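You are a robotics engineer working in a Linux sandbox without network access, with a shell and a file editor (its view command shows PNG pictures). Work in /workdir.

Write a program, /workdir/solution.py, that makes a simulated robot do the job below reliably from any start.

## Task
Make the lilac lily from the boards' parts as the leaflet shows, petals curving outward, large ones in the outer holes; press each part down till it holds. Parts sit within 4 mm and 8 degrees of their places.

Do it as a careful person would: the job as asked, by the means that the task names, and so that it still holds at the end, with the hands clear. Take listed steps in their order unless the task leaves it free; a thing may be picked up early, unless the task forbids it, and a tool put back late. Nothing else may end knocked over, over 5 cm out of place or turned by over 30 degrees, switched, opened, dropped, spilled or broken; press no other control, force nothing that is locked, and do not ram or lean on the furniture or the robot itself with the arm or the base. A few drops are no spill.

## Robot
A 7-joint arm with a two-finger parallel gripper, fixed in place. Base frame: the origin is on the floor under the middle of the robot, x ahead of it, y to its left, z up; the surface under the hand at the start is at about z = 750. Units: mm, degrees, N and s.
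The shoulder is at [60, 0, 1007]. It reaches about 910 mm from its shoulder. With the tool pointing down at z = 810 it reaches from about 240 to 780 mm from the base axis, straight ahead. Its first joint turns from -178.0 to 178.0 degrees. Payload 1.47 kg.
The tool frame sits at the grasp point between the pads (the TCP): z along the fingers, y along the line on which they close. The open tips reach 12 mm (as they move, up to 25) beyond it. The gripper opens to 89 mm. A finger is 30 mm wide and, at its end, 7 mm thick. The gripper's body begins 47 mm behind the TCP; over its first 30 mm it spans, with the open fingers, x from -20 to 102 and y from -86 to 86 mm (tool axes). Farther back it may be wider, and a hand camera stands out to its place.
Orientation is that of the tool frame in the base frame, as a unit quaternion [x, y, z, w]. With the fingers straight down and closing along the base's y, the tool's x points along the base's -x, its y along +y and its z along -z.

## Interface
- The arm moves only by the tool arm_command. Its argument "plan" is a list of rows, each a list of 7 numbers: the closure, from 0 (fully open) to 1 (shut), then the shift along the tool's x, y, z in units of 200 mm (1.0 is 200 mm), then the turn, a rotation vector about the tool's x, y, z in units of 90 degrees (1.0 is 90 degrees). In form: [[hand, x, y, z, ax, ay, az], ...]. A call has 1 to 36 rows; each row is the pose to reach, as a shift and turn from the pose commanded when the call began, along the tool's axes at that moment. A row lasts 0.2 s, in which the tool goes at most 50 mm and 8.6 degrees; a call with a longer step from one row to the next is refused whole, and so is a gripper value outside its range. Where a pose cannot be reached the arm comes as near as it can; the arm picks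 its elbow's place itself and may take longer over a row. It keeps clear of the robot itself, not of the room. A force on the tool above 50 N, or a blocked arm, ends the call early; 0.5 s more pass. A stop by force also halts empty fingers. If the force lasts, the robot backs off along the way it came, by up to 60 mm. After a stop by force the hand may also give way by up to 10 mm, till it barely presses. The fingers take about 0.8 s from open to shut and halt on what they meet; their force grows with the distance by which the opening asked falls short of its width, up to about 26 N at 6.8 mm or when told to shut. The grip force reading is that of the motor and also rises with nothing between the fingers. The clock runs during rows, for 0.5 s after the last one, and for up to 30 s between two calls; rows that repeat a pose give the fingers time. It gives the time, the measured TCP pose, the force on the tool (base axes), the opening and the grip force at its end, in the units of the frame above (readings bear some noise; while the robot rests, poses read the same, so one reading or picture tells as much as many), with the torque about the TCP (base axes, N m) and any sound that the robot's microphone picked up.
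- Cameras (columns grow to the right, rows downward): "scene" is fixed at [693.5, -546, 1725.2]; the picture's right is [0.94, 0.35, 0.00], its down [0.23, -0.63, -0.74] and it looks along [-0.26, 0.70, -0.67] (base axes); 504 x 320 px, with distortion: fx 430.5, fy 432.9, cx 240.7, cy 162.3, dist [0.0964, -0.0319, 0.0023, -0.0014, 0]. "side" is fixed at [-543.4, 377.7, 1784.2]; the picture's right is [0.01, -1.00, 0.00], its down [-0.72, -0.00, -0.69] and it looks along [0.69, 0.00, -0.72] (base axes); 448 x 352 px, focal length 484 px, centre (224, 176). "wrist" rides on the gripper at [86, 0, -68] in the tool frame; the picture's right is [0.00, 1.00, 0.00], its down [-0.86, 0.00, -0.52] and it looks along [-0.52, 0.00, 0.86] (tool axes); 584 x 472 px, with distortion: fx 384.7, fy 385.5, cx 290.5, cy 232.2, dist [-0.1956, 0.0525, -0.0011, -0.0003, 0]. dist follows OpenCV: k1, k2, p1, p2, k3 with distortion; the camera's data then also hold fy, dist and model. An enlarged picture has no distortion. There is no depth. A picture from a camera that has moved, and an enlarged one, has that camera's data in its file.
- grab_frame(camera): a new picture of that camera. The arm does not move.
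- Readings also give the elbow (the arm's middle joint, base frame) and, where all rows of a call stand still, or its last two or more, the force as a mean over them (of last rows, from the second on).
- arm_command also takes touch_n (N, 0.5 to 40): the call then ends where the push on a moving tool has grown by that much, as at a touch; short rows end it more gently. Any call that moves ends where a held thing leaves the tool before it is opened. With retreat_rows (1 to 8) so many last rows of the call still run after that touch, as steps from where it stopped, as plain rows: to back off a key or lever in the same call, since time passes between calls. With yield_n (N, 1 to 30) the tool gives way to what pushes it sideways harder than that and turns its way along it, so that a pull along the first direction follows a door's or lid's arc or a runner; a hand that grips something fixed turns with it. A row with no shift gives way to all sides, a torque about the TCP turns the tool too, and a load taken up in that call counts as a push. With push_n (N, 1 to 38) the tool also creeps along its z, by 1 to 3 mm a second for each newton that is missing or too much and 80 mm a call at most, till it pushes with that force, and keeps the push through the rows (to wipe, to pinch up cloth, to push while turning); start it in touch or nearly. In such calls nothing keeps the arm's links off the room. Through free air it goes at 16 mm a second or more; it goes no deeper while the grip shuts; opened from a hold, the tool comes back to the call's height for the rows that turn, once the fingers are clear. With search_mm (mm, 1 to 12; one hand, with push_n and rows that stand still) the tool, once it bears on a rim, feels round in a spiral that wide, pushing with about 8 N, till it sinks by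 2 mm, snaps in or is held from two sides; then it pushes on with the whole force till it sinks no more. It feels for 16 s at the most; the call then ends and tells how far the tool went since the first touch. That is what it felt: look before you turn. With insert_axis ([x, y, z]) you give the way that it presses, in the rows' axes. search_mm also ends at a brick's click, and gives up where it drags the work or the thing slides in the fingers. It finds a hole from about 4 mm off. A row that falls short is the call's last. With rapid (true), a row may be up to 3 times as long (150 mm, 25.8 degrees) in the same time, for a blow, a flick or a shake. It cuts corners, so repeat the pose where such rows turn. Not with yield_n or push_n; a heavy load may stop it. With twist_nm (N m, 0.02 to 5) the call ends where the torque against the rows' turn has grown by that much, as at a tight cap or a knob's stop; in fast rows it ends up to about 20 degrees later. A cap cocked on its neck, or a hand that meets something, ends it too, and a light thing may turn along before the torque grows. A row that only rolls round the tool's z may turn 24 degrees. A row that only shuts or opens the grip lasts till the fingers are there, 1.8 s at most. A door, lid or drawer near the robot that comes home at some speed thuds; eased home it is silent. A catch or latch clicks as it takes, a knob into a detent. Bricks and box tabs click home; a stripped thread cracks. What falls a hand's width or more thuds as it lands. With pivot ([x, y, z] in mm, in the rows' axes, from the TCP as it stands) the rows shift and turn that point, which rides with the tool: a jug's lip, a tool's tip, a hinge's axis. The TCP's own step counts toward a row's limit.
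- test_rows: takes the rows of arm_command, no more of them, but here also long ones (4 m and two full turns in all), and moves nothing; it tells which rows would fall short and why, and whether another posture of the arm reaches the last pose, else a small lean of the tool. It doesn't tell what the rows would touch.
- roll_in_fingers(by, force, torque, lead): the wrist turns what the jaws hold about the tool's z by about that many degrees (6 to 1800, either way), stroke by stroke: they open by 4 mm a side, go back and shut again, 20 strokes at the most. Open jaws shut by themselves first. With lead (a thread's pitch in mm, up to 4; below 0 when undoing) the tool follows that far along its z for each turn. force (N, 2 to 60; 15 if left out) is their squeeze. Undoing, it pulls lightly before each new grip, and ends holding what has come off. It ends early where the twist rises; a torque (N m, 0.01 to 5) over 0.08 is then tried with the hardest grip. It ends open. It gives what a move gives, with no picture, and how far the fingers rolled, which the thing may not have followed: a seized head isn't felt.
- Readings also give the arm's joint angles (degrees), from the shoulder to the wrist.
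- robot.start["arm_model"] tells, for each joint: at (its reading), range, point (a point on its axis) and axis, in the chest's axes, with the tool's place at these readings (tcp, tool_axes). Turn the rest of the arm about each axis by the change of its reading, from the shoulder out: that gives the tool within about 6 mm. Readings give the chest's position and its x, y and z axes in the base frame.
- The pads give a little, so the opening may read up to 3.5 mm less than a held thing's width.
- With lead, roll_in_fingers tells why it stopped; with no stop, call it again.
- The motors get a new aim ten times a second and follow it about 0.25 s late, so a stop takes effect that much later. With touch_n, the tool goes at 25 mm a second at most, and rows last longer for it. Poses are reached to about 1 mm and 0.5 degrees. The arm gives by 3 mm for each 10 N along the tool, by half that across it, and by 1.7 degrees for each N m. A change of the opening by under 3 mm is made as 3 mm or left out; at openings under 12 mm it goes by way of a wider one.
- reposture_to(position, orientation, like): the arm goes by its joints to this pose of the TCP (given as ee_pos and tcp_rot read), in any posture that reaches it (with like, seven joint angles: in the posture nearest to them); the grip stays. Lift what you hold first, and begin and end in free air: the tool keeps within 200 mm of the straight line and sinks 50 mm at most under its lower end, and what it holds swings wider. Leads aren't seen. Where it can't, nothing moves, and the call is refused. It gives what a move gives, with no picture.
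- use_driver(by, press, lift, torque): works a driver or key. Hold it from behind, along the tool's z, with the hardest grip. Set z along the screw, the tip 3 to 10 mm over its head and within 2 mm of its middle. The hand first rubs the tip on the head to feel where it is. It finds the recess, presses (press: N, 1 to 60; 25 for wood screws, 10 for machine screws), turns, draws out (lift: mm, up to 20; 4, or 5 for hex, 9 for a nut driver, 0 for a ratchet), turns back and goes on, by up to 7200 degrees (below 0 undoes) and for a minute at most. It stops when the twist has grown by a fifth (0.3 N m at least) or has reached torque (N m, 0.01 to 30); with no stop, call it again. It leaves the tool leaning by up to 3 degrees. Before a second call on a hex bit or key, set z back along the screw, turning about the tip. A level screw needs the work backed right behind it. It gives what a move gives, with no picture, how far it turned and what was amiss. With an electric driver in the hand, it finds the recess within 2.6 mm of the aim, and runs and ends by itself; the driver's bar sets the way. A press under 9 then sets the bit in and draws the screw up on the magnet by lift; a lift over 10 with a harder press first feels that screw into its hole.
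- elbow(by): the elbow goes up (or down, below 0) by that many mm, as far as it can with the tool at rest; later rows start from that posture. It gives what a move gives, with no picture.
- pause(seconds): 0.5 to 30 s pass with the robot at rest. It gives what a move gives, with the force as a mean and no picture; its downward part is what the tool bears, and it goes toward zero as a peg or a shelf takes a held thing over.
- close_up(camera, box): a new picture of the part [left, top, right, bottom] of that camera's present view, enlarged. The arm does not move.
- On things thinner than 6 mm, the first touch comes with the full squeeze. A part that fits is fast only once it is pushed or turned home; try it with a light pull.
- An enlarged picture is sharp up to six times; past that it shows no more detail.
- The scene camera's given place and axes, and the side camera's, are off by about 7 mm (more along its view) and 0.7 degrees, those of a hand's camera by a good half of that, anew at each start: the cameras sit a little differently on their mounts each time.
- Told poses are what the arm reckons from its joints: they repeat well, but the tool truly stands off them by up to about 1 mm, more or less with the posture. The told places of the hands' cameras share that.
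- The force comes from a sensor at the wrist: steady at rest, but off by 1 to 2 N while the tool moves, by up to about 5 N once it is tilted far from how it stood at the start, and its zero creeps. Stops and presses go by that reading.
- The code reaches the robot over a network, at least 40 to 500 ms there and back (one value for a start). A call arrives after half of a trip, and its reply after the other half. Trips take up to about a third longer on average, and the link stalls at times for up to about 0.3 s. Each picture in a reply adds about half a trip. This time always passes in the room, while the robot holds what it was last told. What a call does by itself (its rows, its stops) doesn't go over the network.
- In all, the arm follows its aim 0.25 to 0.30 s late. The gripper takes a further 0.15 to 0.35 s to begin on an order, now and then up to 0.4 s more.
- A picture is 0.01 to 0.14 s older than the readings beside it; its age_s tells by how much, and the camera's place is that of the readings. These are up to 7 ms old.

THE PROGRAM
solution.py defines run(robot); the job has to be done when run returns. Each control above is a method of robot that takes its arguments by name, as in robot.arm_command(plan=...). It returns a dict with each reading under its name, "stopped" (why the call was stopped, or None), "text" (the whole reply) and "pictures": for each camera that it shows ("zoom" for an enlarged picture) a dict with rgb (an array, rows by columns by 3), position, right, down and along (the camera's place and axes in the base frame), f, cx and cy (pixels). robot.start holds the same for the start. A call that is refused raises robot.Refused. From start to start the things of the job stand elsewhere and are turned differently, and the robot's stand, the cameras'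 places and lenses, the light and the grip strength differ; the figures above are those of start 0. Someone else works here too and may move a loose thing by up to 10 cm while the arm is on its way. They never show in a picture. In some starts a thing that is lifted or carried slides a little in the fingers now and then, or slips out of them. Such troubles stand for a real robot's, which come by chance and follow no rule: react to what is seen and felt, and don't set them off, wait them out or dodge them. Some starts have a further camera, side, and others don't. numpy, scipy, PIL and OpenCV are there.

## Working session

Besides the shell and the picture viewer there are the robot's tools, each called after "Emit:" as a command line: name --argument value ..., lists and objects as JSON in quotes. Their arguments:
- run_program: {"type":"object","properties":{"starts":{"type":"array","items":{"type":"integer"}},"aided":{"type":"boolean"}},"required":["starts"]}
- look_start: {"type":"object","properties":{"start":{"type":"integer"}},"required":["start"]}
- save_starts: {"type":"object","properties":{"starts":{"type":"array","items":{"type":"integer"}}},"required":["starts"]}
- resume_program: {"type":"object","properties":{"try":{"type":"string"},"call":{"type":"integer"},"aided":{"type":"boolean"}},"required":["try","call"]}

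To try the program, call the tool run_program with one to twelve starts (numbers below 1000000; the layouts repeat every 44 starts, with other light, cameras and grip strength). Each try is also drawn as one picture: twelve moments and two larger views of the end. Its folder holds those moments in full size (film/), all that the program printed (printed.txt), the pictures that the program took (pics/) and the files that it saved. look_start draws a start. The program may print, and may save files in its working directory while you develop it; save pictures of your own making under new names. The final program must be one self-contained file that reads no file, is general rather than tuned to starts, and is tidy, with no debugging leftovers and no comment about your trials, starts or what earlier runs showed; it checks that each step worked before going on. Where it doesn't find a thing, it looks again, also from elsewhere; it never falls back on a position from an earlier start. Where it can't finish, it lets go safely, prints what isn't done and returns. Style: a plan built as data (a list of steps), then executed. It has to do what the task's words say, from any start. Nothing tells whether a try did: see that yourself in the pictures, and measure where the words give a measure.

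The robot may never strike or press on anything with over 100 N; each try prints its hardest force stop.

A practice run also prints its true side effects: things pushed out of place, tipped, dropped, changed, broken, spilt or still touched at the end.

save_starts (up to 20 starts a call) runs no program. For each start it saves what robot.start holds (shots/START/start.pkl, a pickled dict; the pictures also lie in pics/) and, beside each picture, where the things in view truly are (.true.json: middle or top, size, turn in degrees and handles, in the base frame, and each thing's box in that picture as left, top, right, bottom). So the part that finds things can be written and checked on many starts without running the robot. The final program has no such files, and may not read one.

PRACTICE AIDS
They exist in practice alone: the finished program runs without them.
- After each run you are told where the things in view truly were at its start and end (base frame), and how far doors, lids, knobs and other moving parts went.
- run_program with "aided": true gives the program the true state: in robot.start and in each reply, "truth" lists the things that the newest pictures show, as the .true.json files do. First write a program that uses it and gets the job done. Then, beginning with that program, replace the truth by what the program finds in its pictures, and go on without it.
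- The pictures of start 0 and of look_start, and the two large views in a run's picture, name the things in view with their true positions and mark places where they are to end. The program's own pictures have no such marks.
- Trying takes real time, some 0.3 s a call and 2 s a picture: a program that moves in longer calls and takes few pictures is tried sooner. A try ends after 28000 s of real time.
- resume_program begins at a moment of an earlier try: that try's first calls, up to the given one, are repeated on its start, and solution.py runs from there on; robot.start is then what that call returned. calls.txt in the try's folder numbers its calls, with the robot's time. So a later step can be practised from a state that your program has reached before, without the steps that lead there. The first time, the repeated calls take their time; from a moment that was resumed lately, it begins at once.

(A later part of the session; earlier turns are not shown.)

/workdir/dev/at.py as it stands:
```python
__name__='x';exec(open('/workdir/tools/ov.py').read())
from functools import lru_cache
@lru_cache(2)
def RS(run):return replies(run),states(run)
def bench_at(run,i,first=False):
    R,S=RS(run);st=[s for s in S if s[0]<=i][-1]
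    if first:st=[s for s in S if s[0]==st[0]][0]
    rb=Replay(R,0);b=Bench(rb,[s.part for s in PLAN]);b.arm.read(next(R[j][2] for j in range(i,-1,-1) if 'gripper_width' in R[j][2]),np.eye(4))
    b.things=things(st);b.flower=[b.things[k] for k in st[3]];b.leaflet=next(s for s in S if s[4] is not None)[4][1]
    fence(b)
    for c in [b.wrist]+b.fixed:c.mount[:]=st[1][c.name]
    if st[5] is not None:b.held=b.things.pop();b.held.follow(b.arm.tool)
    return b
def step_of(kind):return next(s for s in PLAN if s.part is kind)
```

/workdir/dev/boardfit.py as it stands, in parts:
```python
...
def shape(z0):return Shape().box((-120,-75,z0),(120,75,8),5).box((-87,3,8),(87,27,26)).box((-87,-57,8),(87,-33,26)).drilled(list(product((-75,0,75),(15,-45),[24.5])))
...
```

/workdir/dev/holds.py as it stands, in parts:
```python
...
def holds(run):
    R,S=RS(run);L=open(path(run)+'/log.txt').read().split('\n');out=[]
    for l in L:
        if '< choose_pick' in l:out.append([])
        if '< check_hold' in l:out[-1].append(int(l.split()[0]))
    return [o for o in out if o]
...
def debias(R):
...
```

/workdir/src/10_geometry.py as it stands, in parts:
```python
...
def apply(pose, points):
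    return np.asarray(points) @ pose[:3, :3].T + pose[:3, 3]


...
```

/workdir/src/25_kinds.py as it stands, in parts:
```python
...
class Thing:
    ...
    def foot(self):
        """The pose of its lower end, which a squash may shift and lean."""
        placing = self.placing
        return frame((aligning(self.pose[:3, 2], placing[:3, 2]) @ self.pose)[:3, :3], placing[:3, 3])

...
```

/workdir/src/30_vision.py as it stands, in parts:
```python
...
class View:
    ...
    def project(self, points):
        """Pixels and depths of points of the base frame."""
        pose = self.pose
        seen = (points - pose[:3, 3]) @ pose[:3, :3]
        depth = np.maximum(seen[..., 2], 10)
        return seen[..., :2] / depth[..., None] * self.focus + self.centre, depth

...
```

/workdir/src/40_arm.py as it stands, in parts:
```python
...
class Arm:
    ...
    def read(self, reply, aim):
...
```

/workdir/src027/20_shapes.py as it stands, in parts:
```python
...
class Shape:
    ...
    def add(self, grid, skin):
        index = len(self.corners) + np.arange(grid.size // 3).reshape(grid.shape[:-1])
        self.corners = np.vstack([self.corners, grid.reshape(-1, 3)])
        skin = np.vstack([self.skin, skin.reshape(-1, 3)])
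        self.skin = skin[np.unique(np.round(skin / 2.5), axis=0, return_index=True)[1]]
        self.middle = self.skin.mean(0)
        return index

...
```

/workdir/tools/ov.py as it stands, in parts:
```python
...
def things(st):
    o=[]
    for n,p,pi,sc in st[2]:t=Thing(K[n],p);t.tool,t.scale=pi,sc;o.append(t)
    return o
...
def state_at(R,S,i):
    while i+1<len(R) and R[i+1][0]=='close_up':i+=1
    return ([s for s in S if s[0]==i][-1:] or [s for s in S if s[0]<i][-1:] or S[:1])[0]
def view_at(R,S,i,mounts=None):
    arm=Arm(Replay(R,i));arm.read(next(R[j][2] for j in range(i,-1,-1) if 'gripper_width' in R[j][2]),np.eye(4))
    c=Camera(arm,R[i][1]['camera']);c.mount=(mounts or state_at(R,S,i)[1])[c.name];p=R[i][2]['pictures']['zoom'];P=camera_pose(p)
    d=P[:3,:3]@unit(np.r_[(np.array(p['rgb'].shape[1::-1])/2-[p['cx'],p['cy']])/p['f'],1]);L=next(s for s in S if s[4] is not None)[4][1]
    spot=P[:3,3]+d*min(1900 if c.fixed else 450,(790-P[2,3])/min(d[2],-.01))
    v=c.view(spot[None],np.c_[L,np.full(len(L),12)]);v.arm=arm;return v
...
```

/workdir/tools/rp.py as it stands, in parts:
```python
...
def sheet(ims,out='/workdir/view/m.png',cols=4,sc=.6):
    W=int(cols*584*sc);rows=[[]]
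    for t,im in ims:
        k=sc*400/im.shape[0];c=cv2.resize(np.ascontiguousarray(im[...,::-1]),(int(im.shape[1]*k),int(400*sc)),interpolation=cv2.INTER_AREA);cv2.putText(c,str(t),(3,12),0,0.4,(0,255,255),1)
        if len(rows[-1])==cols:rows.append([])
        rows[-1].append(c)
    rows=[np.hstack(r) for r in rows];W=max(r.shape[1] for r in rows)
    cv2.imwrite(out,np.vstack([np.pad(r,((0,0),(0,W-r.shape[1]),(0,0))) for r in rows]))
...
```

View /workdir/view/m.png

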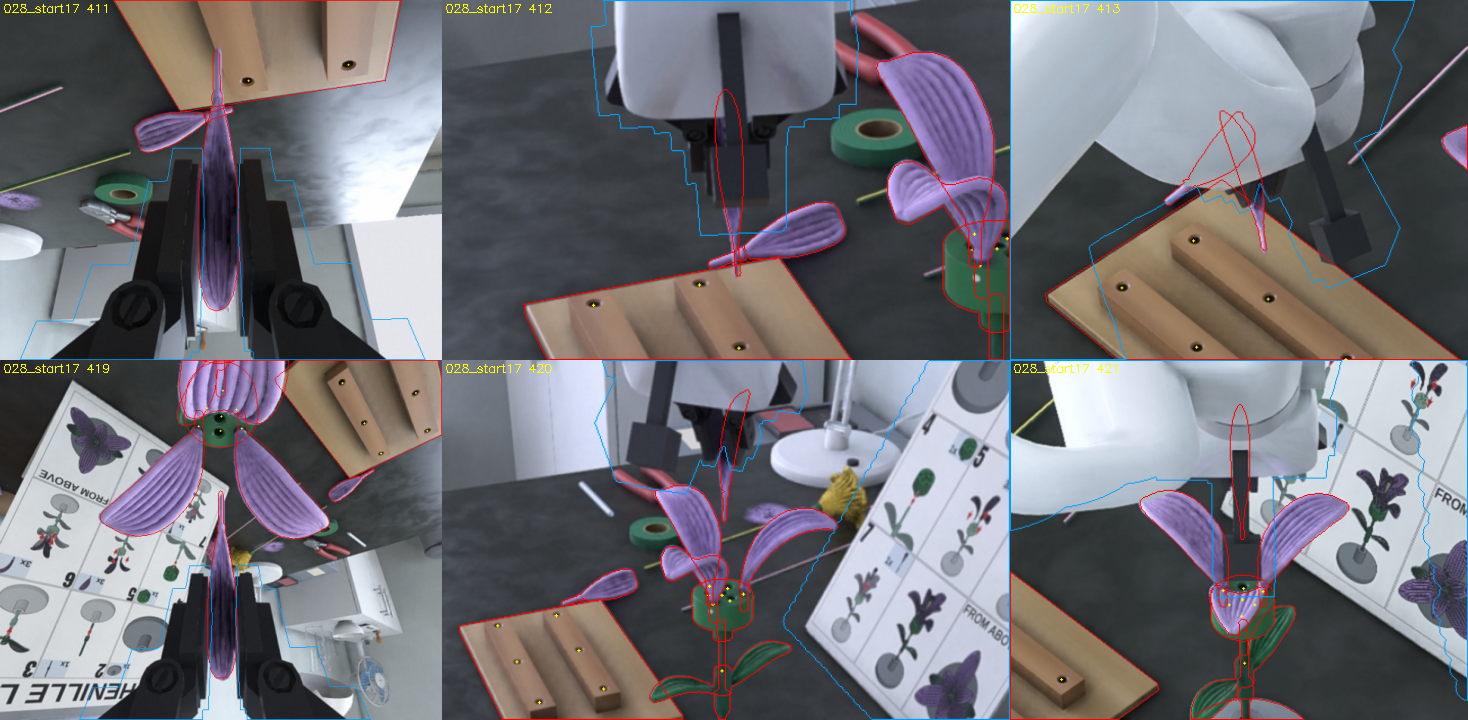

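```bash
cd /workdir && export OMP_NUM_THREADS=1 && cat > tools/foot.py <<'EOF'
# foot.py run:calls : crops round the held part's foot
import sys;A=sys.argv[1:];sys.argv=sys.argv[:1]
exec(open('/workdir/dev/holds.py').read())
ims=[];done=set()
for a in A:
    run,c=a.split(':');R,S=RS(run)
    if run<'029' and run not in done:debias(R);done.add(run)
    for i in [i for p in c.split(',') for i in range(int(p.split('-')[0]),int(p.split('-')[-1])+1)]:
        v=view_at(R,S,i);T=things(state_at(R,S,i));th=T[-1];p,d=v.project(apply(th.placing,6*Z));k=330/(44*v.focus/d)
        M=np.array([[k,0,165-k*p[0]],[0,k,165-k*p[1]]]);im=cv2.warpAffine(R[i][2]['pictures']['zoom']['rgb'],M,(330,330),flags=cv2.INTER_CUBIC);im=(255*(im/255.)**.7).astype(np.uint8)
        px=lambda P:[tuple(int(x) for x in M@np.r_[q,1]) for q in v.project(P)[0]]
        for q in px(apply(th.placing,np.outer([0,10,20],Z))):cv2.circle(im,q,2,(255,0,0),-1)
        for t in T[:-1]:
            for q in px(apply(t.pose,t.kind.shape.holes)):cv2.circle(im,q,2,(255,255,0),-1)
        ims.append((f'{run} {i}',im))
sheet(ims,cols=4,sc=1)
EOF
python tools/foot.py 028_start17:423,424,430,431,495,496,502,503,519,520,625,626
```

```text
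(no output)
```

View /workdir/view/m.png

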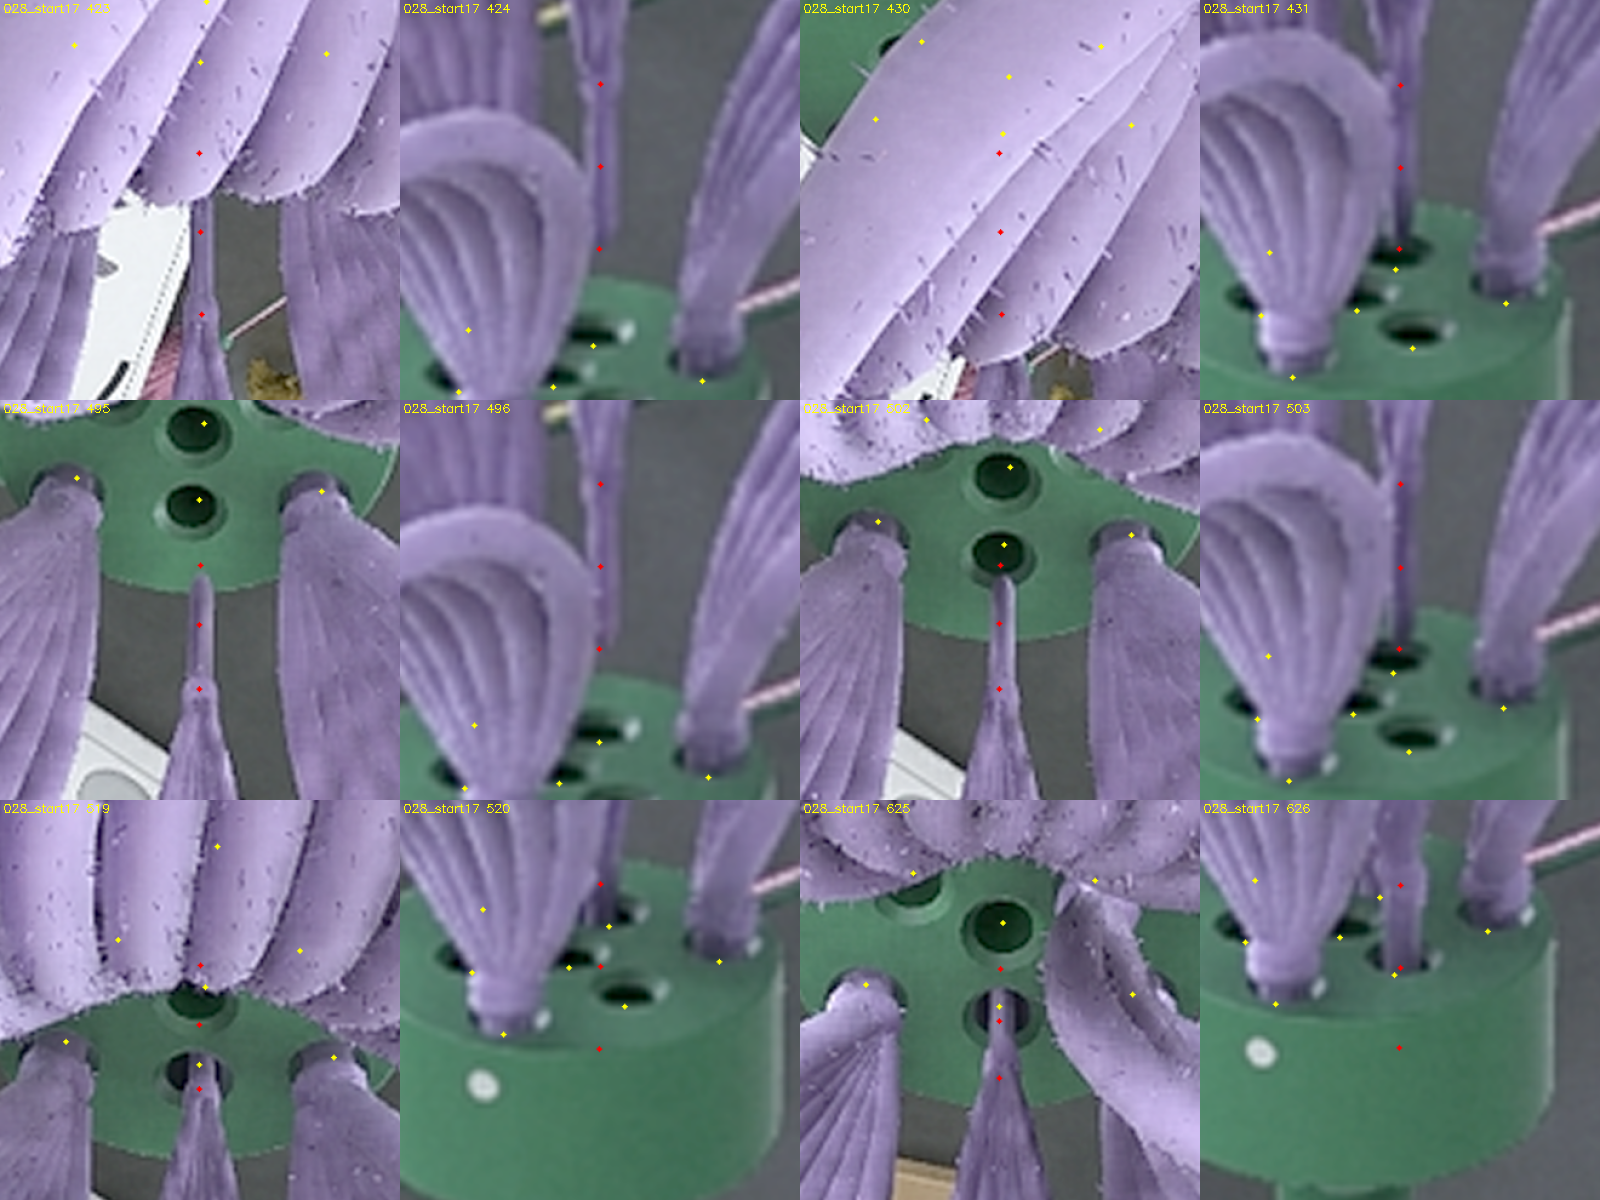

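```bash
cd /workdir && ls src dev tools && wc src/*
```

```text
dev:
at.py
basin.py
boardfit.py
clutter.py
collect.py
holds.py
off.py
percept.py
plantest.py
replay.py
scene0.pkl
scene10.pkl
scene13.pkl
scene17.pkl
scene19.pkl
scene23.pkl
scene24.pkl
scene28.pkl
scene4.pkl
scene6.pkl
scene7.pkl
spy.py
swings.pkl
trace.py
why.py

src:
10_geometry.py
20_shapes.py
25_kinds.py
30_vision.py
40_arm.py
50_bench.py
60_grips.py
70_planner.py
80_hands.py
90_plan.py

tools:
build.sh
ed.py
foot.py
grips.py
lay.py
lay2.py
lg.py
lg.sh
mont.py
moved.py
ov.py
rp.py
tagm.py
tr.py
  201  1120  7574 src/10_geometry.py
   93   538  4552 src/20_shapes.py
  107   603  4318 src/25_kinds.py
  383  2263 19800 src/30_vision.py
  225  1197 10396 src/40_arm.py
  291  1710 14639 src/50_bench.py
  105   673  4906 src/60_grips.py
  187  1290 10036 src/70_planner.py
  277  1375 13220 src/80_hands.py
   48   215  1794 src/90_plan.py
 1917 10984 91235 total
```

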